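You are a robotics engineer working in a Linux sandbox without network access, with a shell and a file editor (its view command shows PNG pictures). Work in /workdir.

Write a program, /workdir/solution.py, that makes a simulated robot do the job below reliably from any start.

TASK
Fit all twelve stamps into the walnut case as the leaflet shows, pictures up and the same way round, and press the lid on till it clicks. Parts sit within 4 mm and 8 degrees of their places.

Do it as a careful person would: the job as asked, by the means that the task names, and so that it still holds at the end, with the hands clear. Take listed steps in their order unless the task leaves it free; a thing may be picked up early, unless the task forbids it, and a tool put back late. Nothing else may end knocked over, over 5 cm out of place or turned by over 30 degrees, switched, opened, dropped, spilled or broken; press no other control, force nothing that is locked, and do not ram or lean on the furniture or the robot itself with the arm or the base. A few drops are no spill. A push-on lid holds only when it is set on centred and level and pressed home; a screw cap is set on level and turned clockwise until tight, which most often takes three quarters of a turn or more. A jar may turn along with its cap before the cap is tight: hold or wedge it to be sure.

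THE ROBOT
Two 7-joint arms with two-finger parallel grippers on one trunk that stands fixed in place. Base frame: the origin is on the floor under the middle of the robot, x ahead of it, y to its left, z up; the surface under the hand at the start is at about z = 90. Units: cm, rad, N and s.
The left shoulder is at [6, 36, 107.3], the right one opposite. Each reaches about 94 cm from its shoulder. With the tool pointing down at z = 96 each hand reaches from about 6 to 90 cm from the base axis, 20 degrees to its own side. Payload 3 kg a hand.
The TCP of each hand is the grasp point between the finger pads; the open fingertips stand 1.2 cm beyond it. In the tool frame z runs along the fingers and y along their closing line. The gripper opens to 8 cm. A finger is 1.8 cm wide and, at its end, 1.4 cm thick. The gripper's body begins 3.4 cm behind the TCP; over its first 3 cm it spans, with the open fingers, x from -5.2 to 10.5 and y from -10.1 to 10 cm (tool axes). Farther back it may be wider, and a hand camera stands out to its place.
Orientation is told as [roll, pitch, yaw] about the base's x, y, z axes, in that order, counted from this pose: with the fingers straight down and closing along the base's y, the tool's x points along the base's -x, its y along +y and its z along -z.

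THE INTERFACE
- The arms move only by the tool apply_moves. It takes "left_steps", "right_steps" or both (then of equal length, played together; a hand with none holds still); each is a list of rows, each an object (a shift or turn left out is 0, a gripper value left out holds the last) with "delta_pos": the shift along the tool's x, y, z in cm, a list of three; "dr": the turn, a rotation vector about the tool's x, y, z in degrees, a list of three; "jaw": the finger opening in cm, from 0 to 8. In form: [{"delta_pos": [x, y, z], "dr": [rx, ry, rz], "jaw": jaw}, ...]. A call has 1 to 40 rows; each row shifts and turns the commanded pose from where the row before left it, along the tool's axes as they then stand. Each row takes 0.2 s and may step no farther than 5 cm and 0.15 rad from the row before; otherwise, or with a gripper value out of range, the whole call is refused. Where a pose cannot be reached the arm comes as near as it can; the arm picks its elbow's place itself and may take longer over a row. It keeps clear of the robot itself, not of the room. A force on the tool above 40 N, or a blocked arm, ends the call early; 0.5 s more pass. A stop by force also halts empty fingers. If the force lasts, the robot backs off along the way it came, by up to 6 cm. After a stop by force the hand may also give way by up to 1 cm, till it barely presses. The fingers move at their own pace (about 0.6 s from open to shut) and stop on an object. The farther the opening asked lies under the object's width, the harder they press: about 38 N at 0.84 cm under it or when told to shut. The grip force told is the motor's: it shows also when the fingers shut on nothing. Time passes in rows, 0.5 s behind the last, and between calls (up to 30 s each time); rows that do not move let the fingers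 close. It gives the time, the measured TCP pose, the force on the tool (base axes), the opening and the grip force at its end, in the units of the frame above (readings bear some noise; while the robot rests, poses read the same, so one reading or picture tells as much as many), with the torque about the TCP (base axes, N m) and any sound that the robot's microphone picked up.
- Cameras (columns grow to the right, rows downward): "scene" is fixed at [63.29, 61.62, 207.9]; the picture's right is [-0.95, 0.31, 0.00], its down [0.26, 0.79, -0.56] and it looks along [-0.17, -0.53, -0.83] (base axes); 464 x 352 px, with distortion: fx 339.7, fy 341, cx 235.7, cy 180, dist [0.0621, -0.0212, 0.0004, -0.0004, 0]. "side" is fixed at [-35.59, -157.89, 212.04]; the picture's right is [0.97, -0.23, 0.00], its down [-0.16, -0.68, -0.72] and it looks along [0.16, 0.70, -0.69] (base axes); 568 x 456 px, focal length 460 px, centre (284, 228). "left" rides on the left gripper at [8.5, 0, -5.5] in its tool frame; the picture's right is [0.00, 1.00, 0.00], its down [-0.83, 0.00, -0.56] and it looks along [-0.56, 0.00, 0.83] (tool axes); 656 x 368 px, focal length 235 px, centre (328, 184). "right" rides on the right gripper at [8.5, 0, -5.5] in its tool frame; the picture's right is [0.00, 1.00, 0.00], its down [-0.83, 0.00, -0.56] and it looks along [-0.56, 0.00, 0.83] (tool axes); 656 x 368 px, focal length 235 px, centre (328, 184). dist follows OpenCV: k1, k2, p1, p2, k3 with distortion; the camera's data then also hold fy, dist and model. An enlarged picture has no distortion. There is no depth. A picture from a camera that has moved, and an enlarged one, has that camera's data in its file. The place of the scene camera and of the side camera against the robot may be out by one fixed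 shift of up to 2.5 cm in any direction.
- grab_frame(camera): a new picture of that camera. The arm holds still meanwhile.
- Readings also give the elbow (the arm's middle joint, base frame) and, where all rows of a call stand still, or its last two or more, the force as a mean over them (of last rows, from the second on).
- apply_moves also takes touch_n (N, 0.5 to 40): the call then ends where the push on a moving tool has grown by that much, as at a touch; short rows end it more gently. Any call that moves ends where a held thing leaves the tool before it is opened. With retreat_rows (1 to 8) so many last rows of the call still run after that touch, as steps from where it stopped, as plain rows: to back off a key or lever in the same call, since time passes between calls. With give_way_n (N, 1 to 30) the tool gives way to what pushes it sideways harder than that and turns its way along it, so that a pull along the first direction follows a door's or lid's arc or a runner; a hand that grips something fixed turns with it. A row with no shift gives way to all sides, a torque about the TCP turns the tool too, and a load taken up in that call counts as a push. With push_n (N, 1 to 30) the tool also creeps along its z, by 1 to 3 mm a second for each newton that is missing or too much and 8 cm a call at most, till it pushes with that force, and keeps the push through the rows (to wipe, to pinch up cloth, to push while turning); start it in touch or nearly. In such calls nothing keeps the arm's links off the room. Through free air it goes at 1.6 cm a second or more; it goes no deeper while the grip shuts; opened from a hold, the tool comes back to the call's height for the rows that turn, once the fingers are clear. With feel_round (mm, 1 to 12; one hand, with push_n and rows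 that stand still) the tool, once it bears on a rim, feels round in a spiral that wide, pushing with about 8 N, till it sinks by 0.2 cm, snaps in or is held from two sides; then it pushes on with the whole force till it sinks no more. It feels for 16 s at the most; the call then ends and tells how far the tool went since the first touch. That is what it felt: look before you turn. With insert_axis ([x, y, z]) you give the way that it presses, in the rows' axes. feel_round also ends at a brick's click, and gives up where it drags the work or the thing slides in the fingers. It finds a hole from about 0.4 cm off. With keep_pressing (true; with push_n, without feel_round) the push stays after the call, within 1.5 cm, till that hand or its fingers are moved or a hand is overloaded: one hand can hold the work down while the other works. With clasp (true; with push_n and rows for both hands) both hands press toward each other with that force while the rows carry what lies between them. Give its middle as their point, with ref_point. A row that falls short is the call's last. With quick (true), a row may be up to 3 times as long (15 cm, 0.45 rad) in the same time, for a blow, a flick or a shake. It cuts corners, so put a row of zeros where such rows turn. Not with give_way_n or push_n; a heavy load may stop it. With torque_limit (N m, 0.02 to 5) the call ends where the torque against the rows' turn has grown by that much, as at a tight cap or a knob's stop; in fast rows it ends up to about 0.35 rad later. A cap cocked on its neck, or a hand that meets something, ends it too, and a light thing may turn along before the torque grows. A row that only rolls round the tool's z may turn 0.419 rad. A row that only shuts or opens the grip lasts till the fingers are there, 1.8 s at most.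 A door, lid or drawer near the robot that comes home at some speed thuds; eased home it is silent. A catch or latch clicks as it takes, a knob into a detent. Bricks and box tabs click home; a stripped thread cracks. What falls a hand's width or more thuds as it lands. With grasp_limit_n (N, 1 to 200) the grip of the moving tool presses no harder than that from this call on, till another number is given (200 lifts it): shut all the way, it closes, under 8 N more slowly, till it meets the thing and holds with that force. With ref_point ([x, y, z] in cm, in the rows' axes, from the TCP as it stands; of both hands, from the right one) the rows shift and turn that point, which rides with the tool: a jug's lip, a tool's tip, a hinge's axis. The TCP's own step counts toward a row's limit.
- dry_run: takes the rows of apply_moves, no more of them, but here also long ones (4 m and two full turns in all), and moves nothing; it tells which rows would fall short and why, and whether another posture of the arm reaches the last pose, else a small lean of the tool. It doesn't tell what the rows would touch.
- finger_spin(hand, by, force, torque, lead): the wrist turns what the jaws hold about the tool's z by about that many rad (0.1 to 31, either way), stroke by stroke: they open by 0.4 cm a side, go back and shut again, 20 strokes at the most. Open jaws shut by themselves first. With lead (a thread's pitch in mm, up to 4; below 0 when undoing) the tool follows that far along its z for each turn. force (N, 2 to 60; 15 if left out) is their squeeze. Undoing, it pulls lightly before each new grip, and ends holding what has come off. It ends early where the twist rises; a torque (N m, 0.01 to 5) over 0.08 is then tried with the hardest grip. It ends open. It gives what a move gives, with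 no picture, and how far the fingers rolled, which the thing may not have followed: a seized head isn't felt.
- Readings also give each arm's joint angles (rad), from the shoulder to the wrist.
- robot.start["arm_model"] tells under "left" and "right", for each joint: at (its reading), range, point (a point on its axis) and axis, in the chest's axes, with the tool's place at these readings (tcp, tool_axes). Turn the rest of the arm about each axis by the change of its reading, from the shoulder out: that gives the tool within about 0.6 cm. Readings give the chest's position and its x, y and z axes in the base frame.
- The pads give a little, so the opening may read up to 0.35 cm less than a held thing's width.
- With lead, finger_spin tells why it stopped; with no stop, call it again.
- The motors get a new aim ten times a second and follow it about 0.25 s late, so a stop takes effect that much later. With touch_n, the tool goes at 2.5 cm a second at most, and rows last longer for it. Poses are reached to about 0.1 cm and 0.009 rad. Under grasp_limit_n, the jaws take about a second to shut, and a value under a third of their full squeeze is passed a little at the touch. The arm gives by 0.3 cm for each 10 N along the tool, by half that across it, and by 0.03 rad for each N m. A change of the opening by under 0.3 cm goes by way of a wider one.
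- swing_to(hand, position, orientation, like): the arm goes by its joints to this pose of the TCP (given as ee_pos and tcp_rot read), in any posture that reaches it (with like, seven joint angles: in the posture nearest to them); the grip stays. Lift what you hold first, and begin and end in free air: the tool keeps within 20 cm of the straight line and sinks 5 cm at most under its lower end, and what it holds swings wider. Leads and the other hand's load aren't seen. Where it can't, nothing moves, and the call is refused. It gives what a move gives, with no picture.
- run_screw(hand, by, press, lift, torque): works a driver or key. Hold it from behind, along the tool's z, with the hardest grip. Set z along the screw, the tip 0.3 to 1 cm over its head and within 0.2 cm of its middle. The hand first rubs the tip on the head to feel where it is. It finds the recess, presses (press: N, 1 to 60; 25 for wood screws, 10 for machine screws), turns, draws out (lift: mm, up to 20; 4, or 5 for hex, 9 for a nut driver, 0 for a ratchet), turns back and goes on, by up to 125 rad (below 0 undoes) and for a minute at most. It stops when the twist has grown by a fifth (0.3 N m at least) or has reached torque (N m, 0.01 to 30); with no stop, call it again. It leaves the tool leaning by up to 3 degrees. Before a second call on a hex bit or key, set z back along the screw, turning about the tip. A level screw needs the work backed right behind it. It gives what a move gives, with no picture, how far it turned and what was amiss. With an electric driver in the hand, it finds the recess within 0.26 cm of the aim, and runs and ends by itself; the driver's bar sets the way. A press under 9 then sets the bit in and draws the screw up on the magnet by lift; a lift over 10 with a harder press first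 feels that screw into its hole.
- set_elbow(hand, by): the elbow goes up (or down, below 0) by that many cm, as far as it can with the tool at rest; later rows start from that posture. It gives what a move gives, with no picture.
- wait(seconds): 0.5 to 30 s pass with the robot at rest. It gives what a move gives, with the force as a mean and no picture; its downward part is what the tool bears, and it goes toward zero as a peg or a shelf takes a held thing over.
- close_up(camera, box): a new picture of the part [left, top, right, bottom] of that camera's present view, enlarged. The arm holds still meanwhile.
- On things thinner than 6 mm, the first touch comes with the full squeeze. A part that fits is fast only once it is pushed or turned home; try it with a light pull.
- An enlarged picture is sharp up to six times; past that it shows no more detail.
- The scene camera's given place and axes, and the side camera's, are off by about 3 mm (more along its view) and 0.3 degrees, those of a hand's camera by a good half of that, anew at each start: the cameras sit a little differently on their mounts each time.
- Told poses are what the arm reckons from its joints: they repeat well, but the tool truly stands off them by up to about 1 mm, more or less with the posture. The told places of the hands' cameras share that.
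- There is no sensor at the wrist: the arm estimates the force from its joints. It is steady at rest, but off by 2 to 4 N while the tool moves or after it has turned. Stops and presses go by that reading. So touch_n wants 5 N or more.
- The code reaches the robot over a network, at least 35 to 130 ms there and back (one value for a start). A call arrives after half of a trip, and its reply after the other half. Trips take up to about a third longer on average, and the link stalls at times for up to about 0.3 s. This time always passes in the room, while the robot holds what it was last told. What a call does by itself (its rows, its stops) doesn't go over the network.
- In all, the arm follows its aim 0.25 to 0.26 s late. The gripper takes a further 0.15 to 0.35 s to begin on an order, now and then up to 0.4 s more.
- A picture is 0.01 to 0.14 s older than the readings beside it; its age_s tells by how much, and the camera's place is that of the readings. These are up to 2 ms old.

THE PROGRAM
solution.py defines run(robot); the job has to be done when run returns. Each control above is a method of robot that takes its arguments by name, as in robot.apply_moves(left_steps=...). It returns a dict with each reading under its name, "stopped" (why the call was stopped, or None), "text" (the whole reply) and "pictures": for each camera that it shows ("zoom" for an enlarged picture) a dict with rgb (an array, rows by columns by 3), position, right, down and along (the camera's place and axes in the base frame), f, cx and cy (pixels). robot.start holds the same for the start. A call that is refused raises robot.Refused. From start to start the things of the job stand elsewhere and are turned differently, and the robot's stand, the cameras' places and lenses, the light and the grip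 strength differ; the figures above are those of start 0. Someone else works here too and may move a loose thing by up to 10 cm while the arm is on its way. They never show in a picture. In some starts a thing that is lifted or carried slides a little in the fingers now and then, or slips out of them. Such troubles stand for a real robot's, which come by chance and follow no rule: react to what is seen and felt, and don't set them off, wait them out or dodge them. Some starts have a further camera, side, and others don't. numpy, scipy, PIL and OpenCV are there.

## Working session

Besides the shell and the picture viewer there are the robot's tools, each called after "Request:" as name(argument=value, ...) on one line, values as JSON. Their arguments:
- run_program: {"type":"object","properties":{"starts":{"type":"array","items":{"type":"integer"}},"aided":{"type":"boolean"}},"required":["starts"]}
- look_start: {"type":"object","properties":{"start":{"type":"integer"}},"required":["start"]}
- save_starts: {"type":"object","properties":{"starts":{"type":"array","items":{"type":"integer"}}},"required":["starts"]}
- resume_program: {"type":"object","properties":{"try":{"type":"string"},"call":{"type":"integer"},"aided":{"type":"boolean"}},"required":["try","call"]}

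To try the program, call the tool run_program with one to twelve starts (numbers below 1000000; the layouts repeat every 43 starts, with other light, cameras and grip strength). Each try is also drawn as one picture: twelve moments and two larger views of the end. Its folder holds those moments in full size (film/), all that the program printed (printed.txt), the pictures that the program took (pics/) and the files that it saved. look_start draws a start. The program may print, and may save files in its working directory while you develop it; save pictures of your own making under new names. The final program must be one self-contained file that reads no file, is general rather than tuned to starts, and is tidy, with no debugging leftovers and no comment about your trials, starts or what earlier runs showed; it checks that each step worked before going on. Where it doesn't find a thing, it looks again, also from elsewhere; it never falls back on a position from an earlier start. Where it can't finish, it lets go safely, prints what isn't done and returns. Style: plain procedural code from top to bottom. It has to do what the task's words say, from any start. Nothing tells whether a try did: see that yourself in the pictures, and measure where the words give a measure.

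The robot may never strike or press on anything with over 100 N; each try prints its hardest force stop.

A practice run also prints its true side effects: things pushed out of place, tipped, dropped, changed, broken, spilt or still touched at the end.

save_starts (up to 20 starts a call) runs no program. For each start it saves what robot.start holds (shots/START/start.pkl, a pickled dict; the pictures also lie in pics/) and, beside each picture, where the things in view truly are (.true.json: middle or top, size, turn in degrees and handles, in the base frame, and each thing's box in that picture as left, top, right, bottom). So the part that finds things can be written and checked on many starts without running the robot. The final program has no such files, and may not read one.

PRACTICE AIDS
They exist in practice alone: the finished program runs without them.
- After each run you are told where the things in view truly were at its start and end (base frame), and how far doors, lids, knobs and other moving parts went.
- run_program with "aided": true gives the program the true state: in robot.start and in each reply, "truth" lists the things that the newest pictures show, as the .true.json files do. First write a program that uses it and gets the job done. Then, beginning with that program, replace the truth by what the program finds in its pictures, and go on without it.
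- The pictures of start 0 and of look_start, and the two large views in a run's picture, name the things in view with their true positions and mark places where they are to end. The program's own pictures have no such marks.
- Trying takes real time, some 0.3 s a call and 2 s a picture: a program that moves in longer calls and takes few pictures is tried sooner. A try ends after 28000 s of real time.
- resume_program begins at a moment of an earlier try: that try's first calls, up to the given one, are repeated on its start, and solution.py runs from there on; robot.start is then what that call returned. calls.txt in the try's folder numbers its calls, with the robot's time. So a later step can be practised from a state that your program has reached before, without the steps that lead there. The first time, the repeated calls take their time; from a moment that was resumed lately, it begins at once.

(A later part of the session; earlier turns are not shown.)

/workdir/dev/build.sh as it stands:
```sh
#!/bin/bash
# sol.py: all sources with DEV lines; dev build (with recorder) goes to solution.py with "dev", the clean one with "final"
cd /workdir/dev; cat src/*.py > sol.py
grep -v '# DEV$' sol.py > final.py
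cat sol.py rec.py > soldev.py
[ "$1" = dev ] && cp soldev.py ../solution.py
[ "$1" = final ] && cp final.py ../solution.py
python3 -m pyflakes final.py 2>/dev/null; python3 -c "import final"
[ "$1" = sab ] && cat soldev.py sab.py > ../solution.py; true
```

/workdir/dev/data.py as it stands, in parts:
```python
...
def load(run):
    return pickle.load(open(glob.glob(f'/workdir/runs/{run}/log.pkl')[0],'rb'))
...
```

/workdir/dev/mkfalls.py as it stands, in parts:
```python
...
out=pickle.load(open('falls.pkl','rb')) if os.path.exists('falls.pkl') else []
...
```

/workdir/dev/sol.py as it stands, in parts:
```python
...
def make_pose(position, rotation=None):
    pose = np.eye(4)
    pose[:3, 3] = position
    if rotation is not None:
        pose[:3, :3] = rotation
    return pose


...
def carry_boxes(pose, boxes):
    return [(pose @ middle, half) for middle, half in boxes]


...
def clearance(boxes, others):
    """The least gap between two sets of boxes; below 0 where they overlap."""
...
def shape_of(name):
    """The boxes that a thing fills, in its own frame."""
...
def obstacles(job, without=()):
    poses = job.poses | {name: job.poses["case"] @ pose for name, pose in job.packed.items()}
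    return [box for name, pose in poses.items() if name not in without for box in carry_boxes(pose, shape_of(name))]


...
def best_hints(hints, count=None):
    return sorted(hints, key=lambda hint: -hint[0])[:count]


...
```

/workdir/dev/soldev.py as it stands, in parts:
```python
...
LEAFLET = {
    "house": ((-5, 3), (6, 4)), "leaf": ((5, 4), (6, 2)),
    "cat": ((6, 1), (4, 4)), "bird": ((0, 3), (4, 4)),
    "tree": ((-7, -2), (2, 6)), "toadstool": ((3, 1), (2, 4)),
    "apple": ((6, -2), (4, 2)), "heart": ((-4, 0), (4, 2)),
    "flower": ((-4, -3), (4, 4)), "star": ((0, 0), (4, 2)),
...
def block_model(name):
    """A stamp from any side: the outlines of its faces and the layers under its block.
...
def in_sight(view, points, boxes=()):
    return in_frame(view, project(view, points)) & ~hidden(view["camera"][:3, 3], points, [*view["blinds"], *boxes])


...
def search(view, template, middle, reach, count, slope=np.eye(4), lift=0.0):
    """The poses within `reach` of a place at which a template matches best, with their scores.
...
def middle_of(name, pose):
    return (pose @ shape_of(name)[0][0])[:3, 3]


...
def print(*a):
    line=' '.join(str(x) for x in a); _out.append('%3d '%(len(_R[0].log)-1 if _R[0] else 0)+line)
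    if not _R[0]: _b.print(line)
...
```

```bash
cd /workdir/dev && cat src/70_pack.py src/80_lid.py src/90_run.py; cat rec.py sab.py
```

```text
# ---------------------------------------------------------------- packing the stamps

def seat_of(name, offset=(0, 0)):
    return make_pose((*np.add(LEAFLET[name][0], offset), FLOOR_HEIGHT + STAMP_HEIGHT))


def way_in(job, name):
    """The offsets from its seat at which a stamp best passes its neighbours' tops, and then the case's rim."""
    middle, half, snug = np.array(LEAFLET[name][0]), stamp_half(name), np.array(SNUG[name])
    low, high = np.full(2, -9.0), np.full(2, 9.0)
    for other, pose in job.packed.items():
        apart = np.array(LEAFLET[other][0]) - middle
        gaps = abs(apart) - half - stamp_half(other)
        axis = gaps.argmax()
        if gaps.max() < 1 and gaps.min() < -1:
            outline = carry(pose, walk(rectangle(stamp_half(other)), 0, 0.1)[0])[:, :2] - middle
            beside = outline[abs(outline[:, 1 - axis]) < half[1 - axis], axis]
            if apart[axis] > 0:
                high[axis] = min(high[axis], beside.min() - half[axis])
            else:
                low[axis] = max(low[axis], beside.max() + half[axis])
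    margin = np.minimum(0.3, (high - low) / 2)
    past_rim = np.clip(snug, -INSIDE_HALF + half - middle + 0.2, INSIDE_HALF - half - middle - 0.2)
    past_tops = np.clip(past_rim, low + margin, high - margin)
    print("  way", low, high, past_tops, past_rim)  # DEV
    return past_tops, np.where(past_rim == snug, past_tops, past_rim)


def measure_case(job, view, blinds):
    """Measure the case with what is in it. Tells whether it is still where it was."""
    blinds = swollen(blinds + obstacles(job, ["case", job.held, *job.packed]), 0.12)
    found = best_fit(view, filled_case_model(job), job.poses["case"], LYING * (0.3, 0.3, 1, 1, 1, 0.1), 0.8, blinds)
    print("  case", round(found["match"], 2), round(found["seen"], 2), six(inverse(job.poses["case"]) @ found["pose"]))  # DEV
    if found["match"] > 0.5:
        job.poses["case"] = levelled(found["pose"])
    return found["match"] > 0.5


def line_up(job, hand, wanted, case_in_view):
    """Bring the held thing to a pose in the case's frame, by pictures.

    Gives the case's pose as the hand's aims have to take it, or None if something isn't where it should be.
    """
    for tolerance in (0, 0.06, 0.08, 0.1, 0.12, 0.16):
        view = take_view(job, hand)
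        if not measure_held(job, view):
            return None
        held = view["hand"] @ job.in_hand
        if case_in_view and not measure_case(job, view, carry_boxes(held, shape_of(job.held))):
            return None
        miss = inverse(job.poses["case"] @ wanted) @ held
        print("  miss", six(miss))  # DEV
        case = levelled(job.aim[hand] @ job.in_hand) @ inverse(levelled(held)) @ job.poses["case"]
        if abs(corners_of(job.held, miss, 0) - corners_of(job.held, np.eye(4), 0))[:, :2].max() < tolerance:
            return case
        if not move(job, hand, [case @ wanted @ inverse(job.in_hand)], step=0.6):
            return None
    return None


def insert(job, plan):
    """Lower the held stamp into its place and let go. Tells whether it went in."""
    hand, name = plan.hand, job.held
    past_tops, past_rim = way_in(job, name)
    entry, over_rim = raised(seat_of(name, past_tops), STAMP_HEIGHT + 0.3), RIM_HEIGHT - FLOOR_HEIGHT + 0.25
    for _ in range(3):
        if not travel(job, hand, job.poses["case"] @ raised(entry, 1.2) @ inverse(job.in_hand)):
            return False
        case = line_up(job, hand, entry, case_in_view=True)
        grip, seat = inverse(job.in_hand), job.poses["case"] @ seat_of(name, SNUG[name])
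        height = release_height(job, name, grip, plan.width, seat)
        if case is None or height is None:
            return False
        stations = [(past_tops, over_rim + 0.2), (past_rim, over_rim), (past_rim, height), (SNUG[name], height)]
        move(job, hand, [case @ raised(seat_of(name, offset), z) @ grip for offset, z in stations], step=0.35, touch_n=8)
        print("  in", height, job.reading[hand + "_contact_force"], job.reading["t"])  # DEV
        view = take_view(job, hand)
        if not measure_held(job, view):
            return False
        off = inverse(seat) @ view["hand"] @ job.in_hand
        print("  off", six(off), corners_of(name, off, 0)[:, 2].max())  # DEV
        if corners_of(name, off, 0)[:, 2].max() < RIM_HEIGHT - FLOOR_HEIGHT - 0.1:
            let_go(job, hand, plan.width + 0.6)
            job.poses[name] = seat
            return True
    return False


def is_seated(job, view, name):
    """Measure a stamp in the case. Tells whether it stands on the floor, in its place."""
    case, model = job.poses["case"], job.models[name]
    free = best_fit(view, model, case @ job.packed[name], ASKEW, 0.5)
    flat = best_fit(view, model, case @ job.packed[name], LYING * (1, 1, 0.01, 0.01, 0.01, 1), 0.5)
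    off = inverse(case @ seat_of(name)) @ flat["pose"]
    if name == list(job.packed)[-1] or flat["match"] < 0.8 or abs(six(inverse(case @ job.packed[name]) @ flat["pose"])[:2]).max() > 0.04: print("   ", name, round(flat["match"], 2), six(off)[[0, 1, 5]], SNUG[name], "free", round(free["match"], 2), six(inverse(case @ seat_of(name)) @ free["pose"])[2:5])  # DEV
    seated = (is_sure(flat, max(0.6, free["match"] - 0.15)) and flat["seen"] > 0.6
              and abs(off[:2, 3]).max() < 0.42 and abs(yaw_of(off)) < np.radians(7)
              and abs(free["pose"][2, 3] - flat["pose"][2, 3]) < 0.55)
    if seated:
        job.packed[name] = inverse(case) @ flat["pose"]
    return seated


def settle_case(job):
    """No stamp can stand in a wall: that tells where the case is, even when the stamps hide its rim."""
    lows, highs = zip(*[(pose[:2, 3] - stamp_half(name), pose[:2, 3] + stamp_half(name))
                        for name, pose in job.packed.items()], (-INSIDE_HALF, INSIDE_HALF))
    shift = np.max(highs, 0) + np.min(lows, 0)
    if shift.any(): print("  walls", shift)  # DEV
    job.poses["case"] = job.poses["case"] @ make_pose((*shift, 0))
    job.packed = {name: shifted(pose, (*-shift, 0)) for name, pose in job.packed.items()}


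def is_near(pose, target, tolerance):
    off = inverse(target) @ pose
    return max(abs(off[:3, 3]).max(), 4 * turn_of(off)) < tolerance


def count_as_packed(job, name, tolerance):
    """Take a loose stamp as packed if it lies in its seat."""
    seat = seat_of(name, SNUG[name])
    if not job.tumbled[name] and is_near(job.poses[name], job.poses["case"] @ seat, tolerance):
        job.packed[name] = seat
        del job.poses[name]


def is_covered(job, name):
    """Whether a loose thing lies on a packed stamp."""
    over = carry_boxes(raised(job.poses["case"] @ job.packed[name], STAMP_HEIGHT), shape_of(name))
    return clearance(over, obstacles(job, ["case", *job.packed])) < -0.4


def check_case(job):
    """Measure the case and the stamps in it; those not in their places count as loose again.

    What glare hides from one place is looked at from another, or with the other hand's camera.
    Tells whether everything was found.
    """
    doubtful = [name for name in job.packed if not is_covered(job, name)]
    misses, other = 0, next(hand for hand in SIDE if hand != job.at_work)
    for x, y, preferred in ((4, -2.5, None), (-4, 2.5, None), (-2, -4, None), (2, 3, other), (-3, -1, other)):
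        hand = look_at(job, carry(job.poses["case"], (x, y, 0)), 22, preferred)
        if not hand:
            continue
        view = take_view(job, hand, corners_of("case", raised(job.poses["case"], 3), 1))
        if not measure_case(job, view, []):
            misses += 1
            if misses % 2 == 0 and not find_case(job):
                return False
            continue
        doubt, blinds = LYING * (0.04, 0.04, 0.2, 0.1, 0.1, 0.02), swollen(obstacles(job, ["case"]), 0.12)
        job.poses["case"] = fit([view], job.models["case"], job.poses["case"], doubt, 0.1, blinds)["pose"]
        doubtful = [name for name in doubtful if not is_seated(job, view, name)]
        if not doubtful:
            break
    for name in doubtful:
        print("  NOT SEATED", name)  # DEV
        job.poses[name] = job.poses["case"] @ job.packed.pop(name)
    settle_case(job)
    for name in doubtful:
        if not find_again(job, name):
            return False
        count_as_packed(job, name, 0.33)
    return True


def fill_case(job):
    """Pack the stamps in the leaflet's order. Tells whether all of them sit in their places."""
    attempts = dict.fromkeys(LEAFLET, 0)
    while len(job.packed) < len(LEAFLET):
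        name = next(name for name in LEAFLET if name not in job.packed)
        attempts[name] += 1
        plan = attempts[name] <= 8 and fetch(job, name, [job.poses["case"] @ seat_of(name, SNUG[name])])
        if not plan:
            return False
        if not insert(job, plan):
            set_down(job, plan, free_places(job, name, levelled(plan.target)))
            if not find_again(job, name):
                return False
        count_as_packed(job, name, 0.7)
        if not check_case(job):
            return False
    return True


# ---------------------------------------------------------------- the lid

def peeping_pose(job, hand, over_case):
    """Where to hold the lid, in the case's frame, so that the hand's camera sees the case beside it."""
    grip, options = inverse(job.in_hand), []
    camera_side = carry(over_case @ grip, CAMERA_MOUNT[:3, 3]) - over_case[:3, 3]
    for angle in np.arange(12) * np.pi / 6:
        by = 7 * np.array([np.cos(angle), np.sin(angle), 0])
        pose = job.poses["case"] @ shifted(over_case, by)
        room = clearance(carry_boxes(pose, shape_of("lid")) + hand_boxes(pose @ grip, 3), obstacles(job, ["lid"]))
        options.append((room > 0.4 and spare_reach(hand, pose @ grip) > 1, -by @ camera_side, by))
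    return shifted(over_case, max(options, key=lambda option: option[:2])[2])


def press_on(job, plan):
    """Set the held lid on the case, press it and let go. Tells whether it clicked."""
    hand, seat = plan.hand, inverse(job.poses["case"]) @ plan.target
    over_case = raised(seat, FLOOR_HEIGHT + STAMP_HEIGHT - SHOULDER_HEIGHT + 0.8)
    for _ in range(3):
        beside = peeping_pose(job, hand, over_case)
        if not travel(job, hand, job.poses["case"] @ raised(beside, 1) @ inverse(job.in_hand)):
            return False
        case = line_up(job, hand, beside, case_in_view=True)
        if case is None or not move(job, hand, [case @ over_case @ inverse(job.in_hand)], step=1.5):
            return False
        case = line_up(job, hand, over_case, case_in_view=False)
        if case is None:
            return False
        move(job, hand, [case @ raised(seat, -0.5) @ inverse(job.in_hand)], step=0.25, touch_n=7)
        clicked, view = "snap" in job.reading["text"], take_view(job, hand)
        if not (measure_held(job, view) or clicked):
            return False
        off = inverse(job.poses["case"] @ seat) @ view["hand"] @ job.in_hand
        print("  lid on", six(off), clicked)  # DEV
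        for depth in (1.5, 2.2):
            if not clicked and corners_of("lid", off, 0)[:, 2].max() < 0.65:
                move(job, hand, [raised(job.aim[hand], -depth), job.aim[hand]], step=0.15, touch_n=33)
                clicked = "snap" in job.reading["text"]
        if clicked:
            let_go(job, hand, plan.width + 2)
            return True
    return False


def close_lid(job):
    for _ in range(4):
        seats = [level_pose((0, 0, SHOULDER_HEIGHT + LID_HEIGHT), turn) for turn in (0, np.pi)]
        plan = fetch(job, "lid", [job.poses["case"] @ seat for seat in seats])
        if not plan:
            return False
        if press_on(job, plan):
            return True
        set_down(job, plan, free_places(job, "lid", levelled(plan.target)))
        if not find_again(job, "lid"):
            return False
        uncovered = job.poses["lid"][2, 3] < COUNTER_Z + LID_HEIGHT + 0.3
        if uncovered and not (check_case(job) and fill_case(job)):
            return False
    return False


# ---------------------------------------------------------------- the job

def do_job(job):
    """Gives what is not done, or None."""
    things = [*LEAFLET, "case", "lid"]
    survey(job, things)
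    for name in ["leaflet", *things]:
        if name not in job.poses and (name == "leaflet" or not find_again(job, name)):
            return f"nothing is packed, as the {name} was not found"
    places = [job.poses[name][:2, 3] for name in things]
    job.area = np.min(places, 0), np.max(places, 0)
    if not (check_case(job) and fill_case(job)):
        return "the lid is off; not packed: " + ", ".join(name for name in LEAFLET if name not in job.packed)
    if not close_lid(job):
        return "the lid has not clicked"
    return None


def run(robot):
    job = SimpleNamespace(robot=robot, reading=robot.start, at_work="right", held=None, in_hand=None,
                          poses={}, tumbled={}, packed={}, tried_grips=[])
    job.aim = {hand: told_pose(job, hand) for hand in SIDE}
    job.mount = {hand: measure_mount(robot.start["pictures"][hand]) for hand in SIDE}
    job.blocks = {name: block_model(name) for name in LEAFLET}
    job.models = {name: stamp_model(name) for name in LEAFLET}
    job.models |= {"case": case_model(), "lid": lid_model(), "leaflet": leaflet_model()}
    robot.job = job  # DEV
    undone = do_job(job)
    park(job)
    print("Not done: " + undone if undone else "All twelve stamps are in their places and the lid has clicked.")


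# ---- development only
import pickle as _pickle, builtins as _b, time as _time, copy as _copy
np.set_printoptions(precision=2,suppress=True,linewidth=200)
def six(p): return np.r_[p[:3,3],Rotation.from_matrix(p[:3,:3]).as_rotvec(degrees=True).round(1)]
def show(p): return '%s cost %.1f w %.1f open %.1f yaw/lean %s at %s'%(p.hand,p.cost,p.width,p.opening,np.degrees(hand_angles(p.hand,p.target@p.grip)[:2]).round(),p.target[:2,3])
class _Rec:
    def __init__(s,r): s._r=r; s.start=r.start; s.Refused=r.Refused; s.log=[('start',{},r.start)]; s.job=None; s.states={}; s.truth={t['name']:t for t in r.start.get('truth',[])}
    def __getattr__(s,n):
        f=getattr(s._r,n)
        def g(**k):
            if s.job: s.states[len(s.log)-1]=_copy.deepcopy({a:b for a,b in vars(s.job).items() if a not in('robot','models','reading','blocks')})
            r=f(**k); s.log.append((n,k,r))
            for t in r.get('truth',[]): s.truth[t['name']]=t
            if r.get('stopped'): print('  STOP',r['stopped'])
            snd=[l for l in r.get('text','').split('\n') if 'sound' in l.lower() or 'heard' in l.lower()]
            if snd: print('  SOUND',snd)
            return r
        return g
_out=[]; _R=[None]
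def print(*a):
    line=' '.join(str(x) for x in a); _out.append('%3d '%(len(_R[0].log)-1 if _R[0] else 0)+line)
    if not _R[0]: _b.print(line)
_run=run
def run(robot):
    r=_R[0]=_Rec(robot); t0=_time.time()
    try: _run(r)
    finally:
        _pickle.dump(r.log,open('log.pkl','wb')); _pickle.dump(r.states,open('states.pkl','wb')); open('dev.txt','w').write('\n'.join(_out)+'\n')
        _b.print('real %.0f cpu %.0f packed %d'%(_time.time()-t0,_time.process_time(),len(r.job.packed) if r.job else -1),_out[-1][:150] if _out else '')
def resume(robot,run_name,call):
    job=SimpleNamespace(**_pickle.load(open('/workdir/runs/%s/states.pkl'%run_name,'rb'))[call]); job.robot=robot; job.reading=robot.start; robot.job=job
    robot.start=dict(robot.start,pictures=_pickle.load(open('/workdir/runs/%s/log.pkl'%run_name,'rb'))[0][2]['pictures'])
    job.models={name: stamp_model(name) for name in LEAFLET}|{"case": case_model(), "lid": lid_model(), "leaflet": leaflet_model()}; job.blocks={n:block_model(n) for n in LEAFLET}
    return job
def truth(name,pose):
    T=_R[0].truth if _R[0] else {}
    t=T.get({'lid':'stamp case lid','case':'walnut stamp case'}.get(name,name+' stamp'))
    if not t: return ''
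    mid=carry(pose,(0,0,{'lid':-.15,'case':1}.get(name,-1.3)))
    return 'err %s true tilt %s'%(mid-t['centre'],t['tilt'])

_rng=np.random.default_rng(int(_time.time()*1000)%100000); _done=set(); _moved=set()
def _drop(job,plan):
    name,hand=job.held,plan.hand; case=job.poses['case']
    mode=_rng.choice(MODES) if name!='lid' else _rng.choice(['case','slot'])
    for _ in range(400):
        yaw,lean,_r=hand_angles(hand,plan.target@plan.grip); yaw+=_rng.uniform(-1,1)
        xy=carry(case,(_rng.uniform(-10,10),_rng.uniform(-7,7),0))
        if mode=='slot': xy=plan.target[:3,3]+_rng.uniform(-1.2,1.2,3)*_rng.choice([.2,1]); yaw=hand_angles(hand,plan.target@plan.grip)[0]+_rng.uniform(-.1,.1)
        if mode=='stamp':
            c=[n for n in LEAFLET if n in job.poses and n!=name]+['lid']
            xy=job.poses[_rng.choice(c)][:3,3]+_rng.uniform(-2.5,2.5,3)
        if mode=='side': xy=np.array([_rng.uniform(64,84),_rng.uniform(-25,25),0]); lean+=.8; yaw+=_rng.uniform(-2,2)
        p=hand_pose(0,yaw,lean); p=shifted(p,xy-(p@job.in_hand)[:3,3])
        body=carry_boxes(p@job.in_hand,shape_of(name))+hand_boxes(p,8)
        p=raised(p,(94.3 if mode=='slot' else 95)-lowest(body))
        if spare_reach(hand,p)>2 and clearance(hand_boxes(p,8),obstacles(job,[name]))>1 and lean>-.65 and xy[0]>60: break
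    print('DROP',name,mode,xy[:2])
    if travel(job,hand,p):
        set_jaw(job,hand,min(8,plan.width+1)); set_jaw(job,hand,0)
    return False
def _due(name,p):
    due=name not in _done and _rng.random()<p; _done.add(name); return due
_insert,_press=insert,press_on
def insert(job,plan):
    if _rng.random()<PCASE:
        job.poses['case']=job.poses['case']@level_pose((*_rng.uniform(-6,6,2),0),_rng.uniform(-.2,.2)); print('DROP: case belief moved')
    return _drop(job,plan) if _due(job.held,PDROP(len(job.packed))) else _insert(job,plan)
def press_on(job,plan): return _drop(job,plan) if _due('lid',1) else _press(job,plan)
MODES=['case','case','case','slot','slot','stamp']; PCASE=.0; PDROP=lambda n: .2 if n<5 else .5
_check=check_case
def check_case(job):
    if _due('case0',.5): job.poses['case']=job.poses['case']@level_pose((*_rng.uniform(-7,7,2),0),_rng.uniform(-.2,.2)); print('DROP: empty case belief moved')
    return _check(job)
```

```bash
cd /workdir/dev && cat v.py d res.sh q.py; ls ../runs/029_start54; sed -n '/DROP toadstool/,$p' ../runs/029_start54/dev.txt | cut -c1-160 | head -40
```

```text
import sys
from data import *
log=load(sys.argv[1]); ims=[]; sc=float(sys.argv[2])
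for a in sys.argv[3:]:
    lo,hi=(a.split('-')*2)[:2]
    for i in range(int(lo),min(int(hi)+1,len(log))):
        for p in log[i][2]['pictures'].values():
            im=cv2.resize(p['rgb'],None,fx=sc,fy=sc,interpolation=cv2.INTER_AREA); cv2.putText(im,str(i),(3,18),0,.6,(255,255,0),2); ims.append(im)
tile(ims,min(len(ims),max(1,int(1800/ims[0].shape[1]))))
#!/bin/bash
sed -E 's/([0-9]\.[0-9]{2})[0-9]+/\1/g; s/  +/ /g; s/-?0\. /0 /g; s/([ [(-])0\./\1./g; s/ \]/]/g; s/\[ /[/g' /workdir/runs/$1/dev.txt
#!/bin/bash
# res.sh RUN CALL NAME : solution.py that resumes with a search for NAME (dropped) and goes on with the job
cd /workdir/dev; ./build.sh none; cat soldev.py > ../solution.py; cat >> ../solution.py <<F
def _run(robot):
    job=resume(robot,'$1',$2); job.held=None
    ok=find_again(job,'$3')
    if '$3'!='lid':
        for n in list(LEAFLET)[list(LEAFLET).index('$3')+1:]: STOP.add(n)
        ok=ok and check_case(job) and fill_case(job)
    else: ok=ok and close_lid(job)
    print('END',ok,len(job.packed))
STOP=set(); _fetch=fetch
def fetch(job,name,t): return None if name in STOP else _fetch(job,name,t)
F
import sys
from data import *
log=load(sys.argv[1])
for i,(n,k,r) in list(enumerate(log))[int(sys.argv[2]):int(sys.argv[3])+1]:
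    for h in ('left','right'):
        if n=='swing_to' and k['hand']==h or n=='apply_moves' and h+'_steps' in k and len(k[h+'_steps'])>(3 if len(sys.argv)<5 else 0): print(i,h[0],len(k.get(h+'_steps',[])),np.round(r[h+'_ee_pos'],1).tolist(),np.degrees(r[h+'_tcp_rot']).round().astype(int).tolist(),np.round(r[h+'_joint angles'],1).tolist(),r[h+'_grip_width'],r['t'])
calls.txt
dev.txt
film
film.png
log.pkl
pics
printed.txt
solution.py
states.pkl
120 DROP toadstool slot [73.17  3.68]
127   track heart 0.96 0.99 [-0.   -0.04 -0.  ] 
137   track heart 0.95 0.99 [0.02 0.05 0.  ] 
146   track heart 0.99 0.99 [-0.02 -0.09  0.01] 
155   track heart 0.95 0.99 [0.05 0.   0.  ] 
165   track heart 0.97 0.99 [-0.11  0.08  0.01] 
174   track star 0.98 0.99 [ 0.07 -0.09  0.02] 
174   track heart 0.94 0.99 [ 0.12 -0.09  0.02] 
182   track flower 0.81 0.99 [-0.03 -0.01 -0.05] 
188     lead toadstool B 0.59 0.6 -0.03 89 err [-0.05  0.11 -0.17] true tilt 90
188     lead toadstool B 0.59 0.6 -0.03 89 err [-0.05  0.11 -0.17] true tilt 90
191   track cup 0.71 1.0 [ 0.05 -0.06 -0.05] 
191   track apple 0.92 0.99 [ 0.08 -0.08  0.01] 
207   MISS [-0.16  0.1   0.13 -0.1  -0.2   0.3 ] []
208   track star 0.99 0.99 [-0.01 -0.08  0.03] 
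217   track cloud 0.91 0.99 [-0.03 -0.15  0.01] 
238   MISS [-0.09 -0.03  0.2  -0.2   0.2  -0.2 ] []
246   track lid 0.95 1.0 [ 0.03 -0.01  0.01] 
254   MISS [-0.24  0.09  0.02 -0.1  -0.2   0.2 ] []
264   UNWOUND [-1.101, 0.686, 1.534, 1.745, -0.763, 1.326, -2.477]
273   UNWOUND [-0.469, 0.227, 0.658, 1.707, -0.25, 1.241, -1.752]
274 Not done: the lid is off; not packed: toadstool, apple, heart, flower, star, cup, cloud
```

```bash
cd /workdir/dev && python3 v.py 029_start54 0.9 127 137 146 155 165 182 183 184 188
```

```text
(no output)
```

View /tmp/m.png

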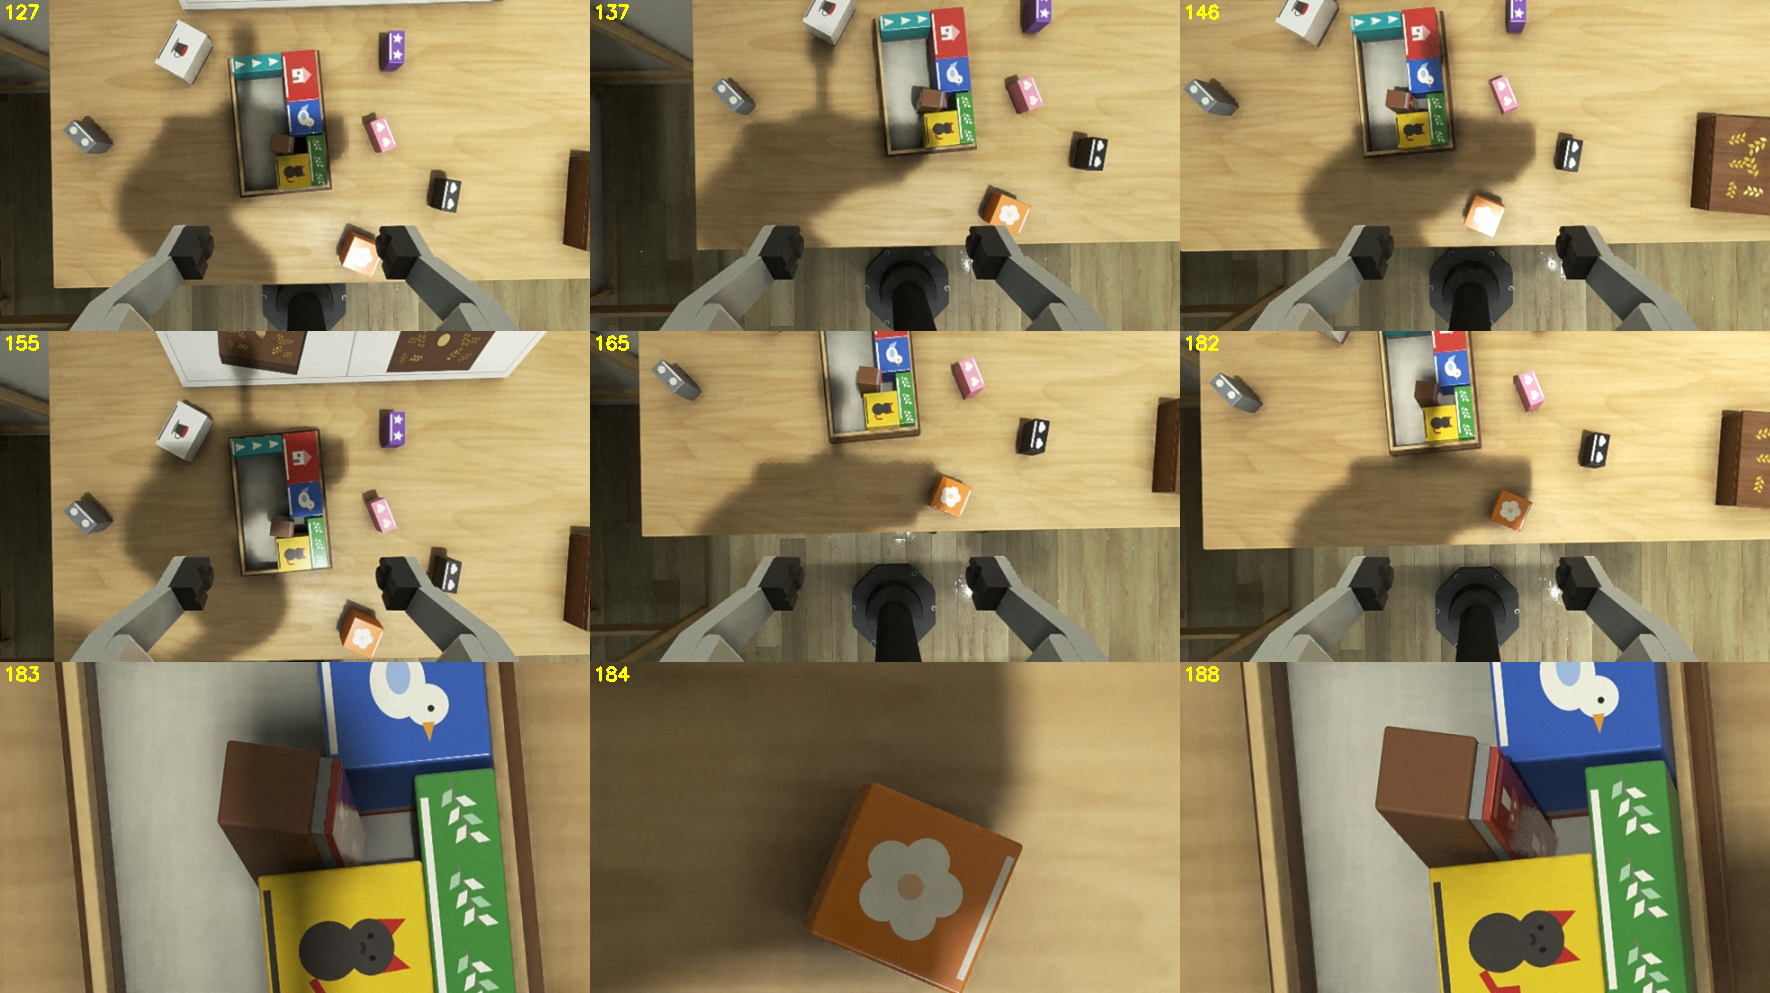

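```bash
cd /workdir/dev && cat data.py; cat t12.py; cat t11.py | head -50; python3 v.py 029_start54 0.45 128-135 138-144 147-153
```

```text
import pickle,glob,numpy as np,cv2
from scipy.spatial.transform import Rotation as Rot
np.set_printoptions(precision=3,suppress=True,linewidth=200)
def logs(): return {f.split('/')[-2]:pickle.load(open(f,'rb')) for f in sorted(glob.glob('/workdir/runs/007_*/log.pkl'))}
def proj(pic,P):
    d=np.asarray(P,float)-pic['position']; z=d@pic['along']
    return np.stack([pic['cx']+pic['f']*(d@pic['right'])/z,pic['cy']+pic['f']*(d@pic['down'])/z],-1)-0.5
def rect(pic,c,yaw,hw,hh,s):
    X,Y=np.meshgrid(np.arange(-round(hw*s),round(hw*s)+1)/s,-np.arange(-round(hh*s),round(hh*s)+1)/s)
    P=np.stack([X,Y,0*X],-1)@Rot.from_euler('z',yaw).as_matrix().T+c
    u=proj(pic,P).astype('f')
    return cv2.remap(pic['rgb'],u[...,0],u[...,1],cv2.INTER_CUBIC)
def tile(ims,cols,out='/tmp/m.png'):
    h=max(i.shape[0] for i in ims); w=max(i.shape[1] for i in ims)
    W=np.zeros((h*((len(ims)+cols-1)//cols),w*cols,3),np.uint8)
    for k,i in enumerate(ims): W[k//cols*h:k//cols*h+i.shape[0],k%cols*w:k%cols*w+i.shape[1]]=i
    cv2.imwrite(out,W[...,::-1])
def mounts(s):
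    import sol
    st=pickle.load(open(f'/workdir/shots/{s}/start.pkl','rb')); out={}
    for h in ('left','right'):
        v=sol.make_view(st['pictures'][h],sol.CAMERA_MOUNT,8); v['camera']=np.eye(4); v['blinds']=[]
        out[h]=sol.CAMERA_MOUNT@sol.inverse(sol.fit([v],sol.fingertip_model(),np.eye(4),[1,1,1,1e-4,1e-4,1e-4],.6)['pose'])
    return out
def truth0(s):
    import json
    T={}
    for f in glob.glob(f'/workdir/shots/{s%43}/pics/*.true.json'):
        for t in json.load(open(f))['things']: T[t['name']]=t
    return T
def short(n): return 'lid' if 'lid' in n else 'case' if 'case' in n else n.split()[0] if n.endswith('stamp') else n
def tpose(t):
    import sol
    n=short(t['name']); z={'lid':t['foot_top_z'][0]+2.3,'case':t['foot_top_z'][0]}.get(n,t['foot_top_z'][1])
    return sol.level_pose([*t['centre'][:2],z],np.radians(t['yaw']))
def load(run):
    return pickle.load(open(glob.glob(f'/workdir/runs/{run}/log.pkl')[0],'rb'))
def views(run):
    import sol
    log=load(run); mt=next(iter(pickle.load(open(f'/workdir/runs/{run}/states.pkl','rb')).values()))['mount']; out=[]; rd=log[0][2]; T={}
    for i,(n,k,r) in enumerate(log):
        if 't' in r: rd=r
        for t in r.get('truth',[]): T[short(t['name'])]=t
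        if n in('grab_frame','close_up') and k['camera'] in mt:
            h=k['camera']; v=sol.make_view(list(r['pictures'].values())[0],mt[h],rd[h+'_grip_width']); v.update(call=i,truth=dict(T),side=h); out.append(v)
    return out
def state(run,call):
    import soldev as S
    st=pickle.load(open(f'/workdir/runs/{run}/states.pkl','rb')); job=S.SimpleNamespace(**st[call])
    job.models=S.make_models() if hasattr(S,'make_models') else {n:S.stamp_model(n) for n in S.LEAFLET}|{"case":S.case_model(),"lid":S.lid_model(),"leaflet":S.leaflet_model()}
    job.tumbled=getattr(job,"tumbled",dict.fromkeys([*S.LEAFLET,"lid","case"],False)); job.blocks={n:S.block_model(n) for n in S.LEAFLET}
    return job
def drops():
    """the tumbled-stamp dataset: one entry a drop, with (side, wide, close) views"""
    import os
    for run in sorted(glob.glob('/workdir/runs/017_*')):
        run=os.path.basename(run); V={v['call']:v for v in views(run)}; D={}
        for l in open(f'/workdir/runs/{run}/dev.txt'):
            w=l.split()
            if w[1]=='DATA':
                c=int(w[0]); d=D.setdefault(w[2],dict(run=run,name=w[2],place=np.array([float(w[4]),float(w[5]),92]),views=[],call=c))
                d['views'].append((None if w[3]=='None' else float(w[3]),V[c],V[c+1])); d['t']=V[c+1]['truth'][w[2]]
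        yield from D.values()
from data import *
from soldev import *
V=views('009_start0'); T=V[-1]['truth']
for n in ('cloud','apple'):
    m=stamp_model(n)
    for v in V:
        if v['f']<260:
            c=search(v,m['template'],tpose(T[n])[:2,3],3)
            if c: print(n,v['call'],round(c[0][0],2),six(inverse(tpose(T[n]))@c[0][1]),round(fit([v],m,c[0][1],LYING)['match'],2),sample(v['rgb'],project(v,carry(tpose(T[n]),[[[0,.5,0],[1,0,0]]]))).round().tolist())
from data import *
from soldev import *
log=load('009_start2')
for i in (44,45): print(log[i][2]['text'][:900]); print(len(log[i][1]['left_steps']))
L=logs(); M=case_model()
acc={}
for k,l in L.items():
    mt=mounts(int(k[9:])); E=[e for e in l if e[0].startswith('walnut stamp case')]
    V=[make_view(e[3],mt[e[1]],8) for e in E]; p=tpose(E[0][2]['walnut stamp case'])
    for grp in ([v for v in V if v['camera'][2,3]>112],[v for v in V if v['camera'][2,3]<112]):
        r=fit(V,M,p,LYING)['pose']
        pts,al,out=walk(rectangle(INSIDE_HALF),1.9,.1); q=(abs(pts[:,:2])<INSIDE_HALF-.3).any(1); pts,out=pts[q],out[q]
        for v in grp:
            eye=carry(inverse(r),v['camera'][:3,3]); t=((eye-pts)*out).sum(1)/(eye[2]-1.9)
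            P=carry(r,pts[:,None]+np.arange(-2.2,3,.01)[:,None]*out[:,None]); u=project(v,P); ok=in_frame(v,u[:,120:400]).all(1)&in_sight(v,carry(r,pts))
            S=sample(v['rgb'],u)
            for tt in np.unique(t[ok].round(2)):
                if v['f']>acc.get((k,tt),(0,))[0]: acc[k,tt]=(v['f'],np.median(S[ok&(t.round(2)==tt)],0))
rows=[]
for (k,tt),(f,s) in sorted(acc.items(),key=lambda a:a[0][1]):
    im=np.repeat(np.repeat((s/s[232:245].mean()*160).clip(0,255).astype('u1')[None],20,0),3,1).copy(); cv2.putText(im,'%.2f %s'%(tt,k[9:]),(2,15),0,.5,(255,0,0),1)
    for d in (0,.36,.76): im[:4,int((d+2.2)*300)]=(0,255,255)
    rows.append(im)
tile(rows,1)
```

View /tmp/m.png

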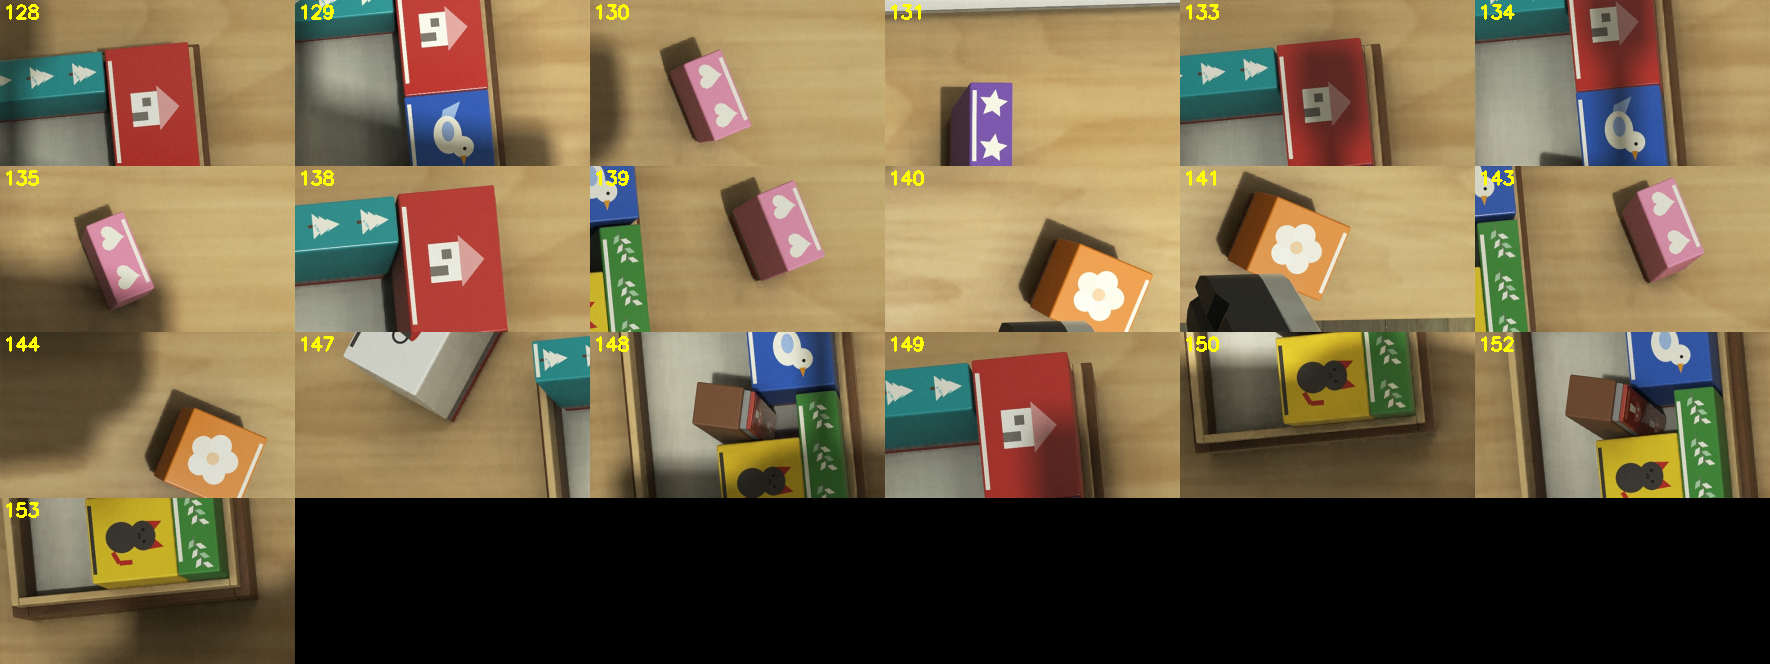

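```bash
cd /workdir/dev && cat mkfalls.py; ls -lt /tmp/*.py | head; cat e1.py | head -40; cat p; nproc
```

```text
# dataset: first wide views after each sabotage drop, with job state and truth
from data import *
import os,sys
out=pickle.load(open('falls.pkl','rb')) if os.path.exists('falls.pkl') else []
for d in sorted(glob.glob('/workdir/runs/'+sys.argv[1])):
    run=os.path.basename(d)
    if any(o['run']==run for o in out) or not os.path.exists(d+'/dev.txt'): continue
    D=[(int(l.split()[0]),l.split()[2]) for l in open(d+'/dev.txt') if ' DROP ' in l]
    if not D: continue
    V=[v for v in views(run) if v['f']<300]; st=pickle.load(open(d+'/states.pkl','rb'))
    for c,name in D:
        vs=[]
        for v in V:
            if v['call']>c+3:
                s=st[v['call']-1]
                if name in s['poses'] or name in s['packed'] or len(vs)==3: break
                if s['held']: continue
                v['rgb']=v['rgb'].astype(np.uint8); vs.append((v,s))
        if vs: out.append(dict(run=run,call=c,name=name,views=vs,t=vs[0][0]['truth'][name],place=st[c+2]['aim'][st[c+2]['at_work']][:3,3]))
pickle.dump(out,open('falls.pkl','wb')); print(len(out))
-rw-r--r-- 1 agent agent   305 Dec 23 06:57 /tmp/e.py
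-rw-r--r-- 1 agent agent   609 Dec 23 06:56 /tmp/a.py
-rw-r--r-- 1 agent agent   554 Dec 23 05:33 /tmp/b.py
-rw-r--r-- 1 agent agent 63423 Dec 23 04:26 /tmp/sol_dev_backup.py

def run(robot):
    job=SimpleNamespace(robot=robot,reading=robot.start)
    job.aim={h:told_pose(job,h) for h in SIDE}; job.mount={h:measure_mount(robot.start['pictures'][h]) for h in SIDE}
    for h,s in SIDE.items():
        print(move(job,h,[hand_pose((52,45*s,118),-s*2.6,.35)]))
    for h,ys in (('left',(8,30)),('right',(-14,-36,-58))):
        s=SIDE[h]
        for y in ys:
            print(move(job,h,[looking_down((72,y,127),np.pi)]),job.reading[h+'_joint angles']); take_view(job,h)
        for y in ys[::-1]:
            print(move(job,h,[looking_down((62,y+10,127),np.pi)]),job.reading[h+'_joint angles']); take_view(job,h)
        move(job,h,[hand_pose((52,45*s,118),-s*2.6,.35)])
#!/bin/bash
cd /workdir/dev; PYTHONPATH=$PYTHONPATH:/workdir/dev python3 "$@"
2
```

```bash
cd /workdir/dev && ./build.sh none; ./p mkfalls.py '024_*'; ./p mkfalls.py '029_*'; cat > /tmp/f1.py <<'E'
from data import *
from soldev import *
import soldev
F=pickle.load(open('falls.pkl','rb')); B={n:block_model(n) for n in LEAFLET}; out=[]
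for f in F:
    n=f['name']
    if n not in LEAFLET or f['t']['centre'][2]<90: continue
    for v,s in f['views']:
        v=dict(v,rgb=v['rgb'].astype('f')); job=SimpleNamespace(**s)
        H=[(sc,k,middle_of(n,p),p) for k,t in enumerate(B[n]['templates']) for sc,p in search(v,t,f['place'],14,8)]
        H=[h for h in H if in_sight(v,h[2][None])[0]]
        out.append(dict(run=f['run'],name=n,t=f['t'],H=H,s=s,eye=v['camera'][:3,3],place=f['place']))
pickle.dump(out,open('/tmp/hints.pkl','wb')); soldev._b.print(len(out))
E
time ./p /tmp/f1.py
```

```text
65
102
112
real	0m51.434s
user	0m51.009s
sys	0m0.596s
```

```bash
cd /workdir/dev && cat > /tmp/f2.py <<'E'
from data import *
from sol import *
O=pickle.load(open('/tmp/hints.pkl','rb'))
def ranks(pen):
    R=[]
    for o in O:
        job=SimpleNamespace(**o['s']); n=o['name']; places=[]
        hints=[(sc-pen(job,n,pl,p),pl) for sc,k,pl,p in o['H']]
        for _,pl in best_hints(hints):
            if all(np.linalg.norm((pl-q)[:2])>2.5 for q in places): places.append(pl)
        d=[np.linalg.norm(pl[:2]-o['t']['centre'][:2]) for pl in places]
        R.append(next((i for i,x in enumerate(d) if x<2.4),99))
    return np.array(R)
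def known(job): return obstacles(job,['case','leaflet'])
V={'base':lambda j,n,pl,p:0}
for w in (.04,.08,.12,.2):
    V['inside %.2f'%w]=lambda j,n,pl,p,w=w:w*(clearance([(make_pose(pl),np.zeros(3))],known(j))<0)
    V['near %.2f'%w]=lambda j,n,pl,p,w=w:w*(clearance([(make_pose(pl),np.zeros(3))],known(j))<0.5)
    V['overlap %.2f'%w]=lambda j,n,pl,p,w=w:w*(clearance(carry_boxes(p,shape_of(n)),known(j))<-.8)
T=np.array([o['t']['tilt']>45 for o in O]); Z=np.array([o['t']['centre'][2]>93.2 for o in O])
print(T.sum(),Z.sum())
for k,f in V.items():
    R=ranks(f); print(k,[(R<c).sum() for c in (1,2,4,8,50)],'tumbled',[(R[T]<c).sum() for c in (1,2,4,8,50)],'high',[(R[Z]<c).sum() for c in (1,2,4,8,50)])
E
./p /tmp/f2.py
```

```text
67 20
base [np.int64(80), np.int64(88), np.int64(99), np.int64(108), np.int64(108)] tumbled [np.int64(46), np.int64(51), np.int64(59), np.int64(64), np.int64(64)] high [np.int64(17), np.int64(17), np.int64(18), np.int64(20), np.int64(20)]
inside 0.04 [np.int64(83), np.int64(89), np.int64(102), np.int64(108), np.int64(108)] tumbled [np.int64(50), np.int64(52), np.int64(60), np.int64(64), np.int64(64)] high [np.int64(16), np.int64(17), np.int64(18), np.int64(20), np.int64(20)]
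near 0.04 [np.int64(83), np.int64(89), np.int64(102), np.int64(108), np.int64(108)] tumbled [np.int64(50), np.int64(52), np.int64(60), np.int64(64), np.int64(64)] high [np.int64(16), np.int64(17), np.int64(18), np.int64(20), np.int64(20)]
overlap 0.04 [np.int64(82), np.int64(89), np.int64(103), np.int64(108), np.int64(108)] tumbled [np.int64(49), np.int64(52), np.int64(61), np.int64(64), np.int64(64)] high [np.int64(16), np.int64(17), np.int64(18), np.int64(20), np.int64(20)]
inside 0.08 [np.int64(86), np.int64(93), np.int64(103), np.int64(107), np.int64(108)] tumbled [np.int64(51), np.int64(54), np.int64(61), np.int64(64), np.int64(64)] high [np.int64(16), np.int64(16), np.int64(18), np.int64(19), np.int64(20)]
near 0.08 [np.int64(85), np.int64(92), np.int64(103), np.int64(107), np.int64(108)] tumbled [np.int64(50), np.int64(53), np.int64(61), np.int64(64), np.int64(64)] high [np.int64(16), np.int64(16), np.int64(18), np.int64(19), np.int64(20)]
overlap 0.08 [np.int64(85), np.int64(92), np.int64(102), np.int64(106), np.int64(108)] tumbled [np.int64(50), np.int64(53), np.int64(61), np.int64(64), np.int64(64)] high [np.int64(16), np.int64(16), np.int64(17), np.int64(18), np.int64(20)]
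inside 0.12 [np.int64(90), np.int64(97), np.int64(102), np.int64(107), np.int64(108)] tumbled [np.int64(54), np.int64(58), np.int64(61), np.int64(64), np.int64(64)] high [np.int64(14), np.int64(15), np.int64(17), np.int64(19), np.int64(20)]
near 0.12 [np.int64(89), np.int64(95), np.int64(102), np.int64(107), np.int64(108)] tumbled [np.int64(53), np.int64(56), np.int64(61), np.int64(64), np.int64(64)] high [np.int64(14), np.int64(15), np.int64(17), np.int64(19), np.int64(20)]
overlap 0.12 [np.int64(89), np.int64(95), np.int64(101), np.int64(106), np.int64(108)] tumbled [np.int64(53), np.int64(56), np.int64(61), np.int64(64), np.int64(64)] high [np.int64(14), np.int64(15), np.int64(16), np.int64(18), np.int64(20)]
inside 0.20 [np.int64(94), np.int64(96), np.int64(100), np.int64(106), np.int64(107)] tumbled [np.int64(56), np.int64(58), np.int64(60), np.int64(64), np.int64(64)] high [np.int64(14), np.int64(14), np.int64(16), np.int64(18), np.int64(19)]
near 0.20 [np.int64(92), np.int64(95), np.int64(100), np.int64(107), np.int64(108)] tumbled [np.int64(54), np.int64(57), np.int64(59), np.int64(64), np.int64(64)] high [np.int64(14), np.int64(14), np.int64(17), np.int64(19), np.int64(20)]
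overlap 0.20 [np.int64(91), np.int64(95), np.int64(99), np.int64(106), np.int64(108)] tumbled [np.int64(54), np.int64(57), np.int64(59), np.int64(64), np.int64(64)] high [np.int64(13), np.int64(14), np.int64(16), np.int64(18), np.int64(20)]
```

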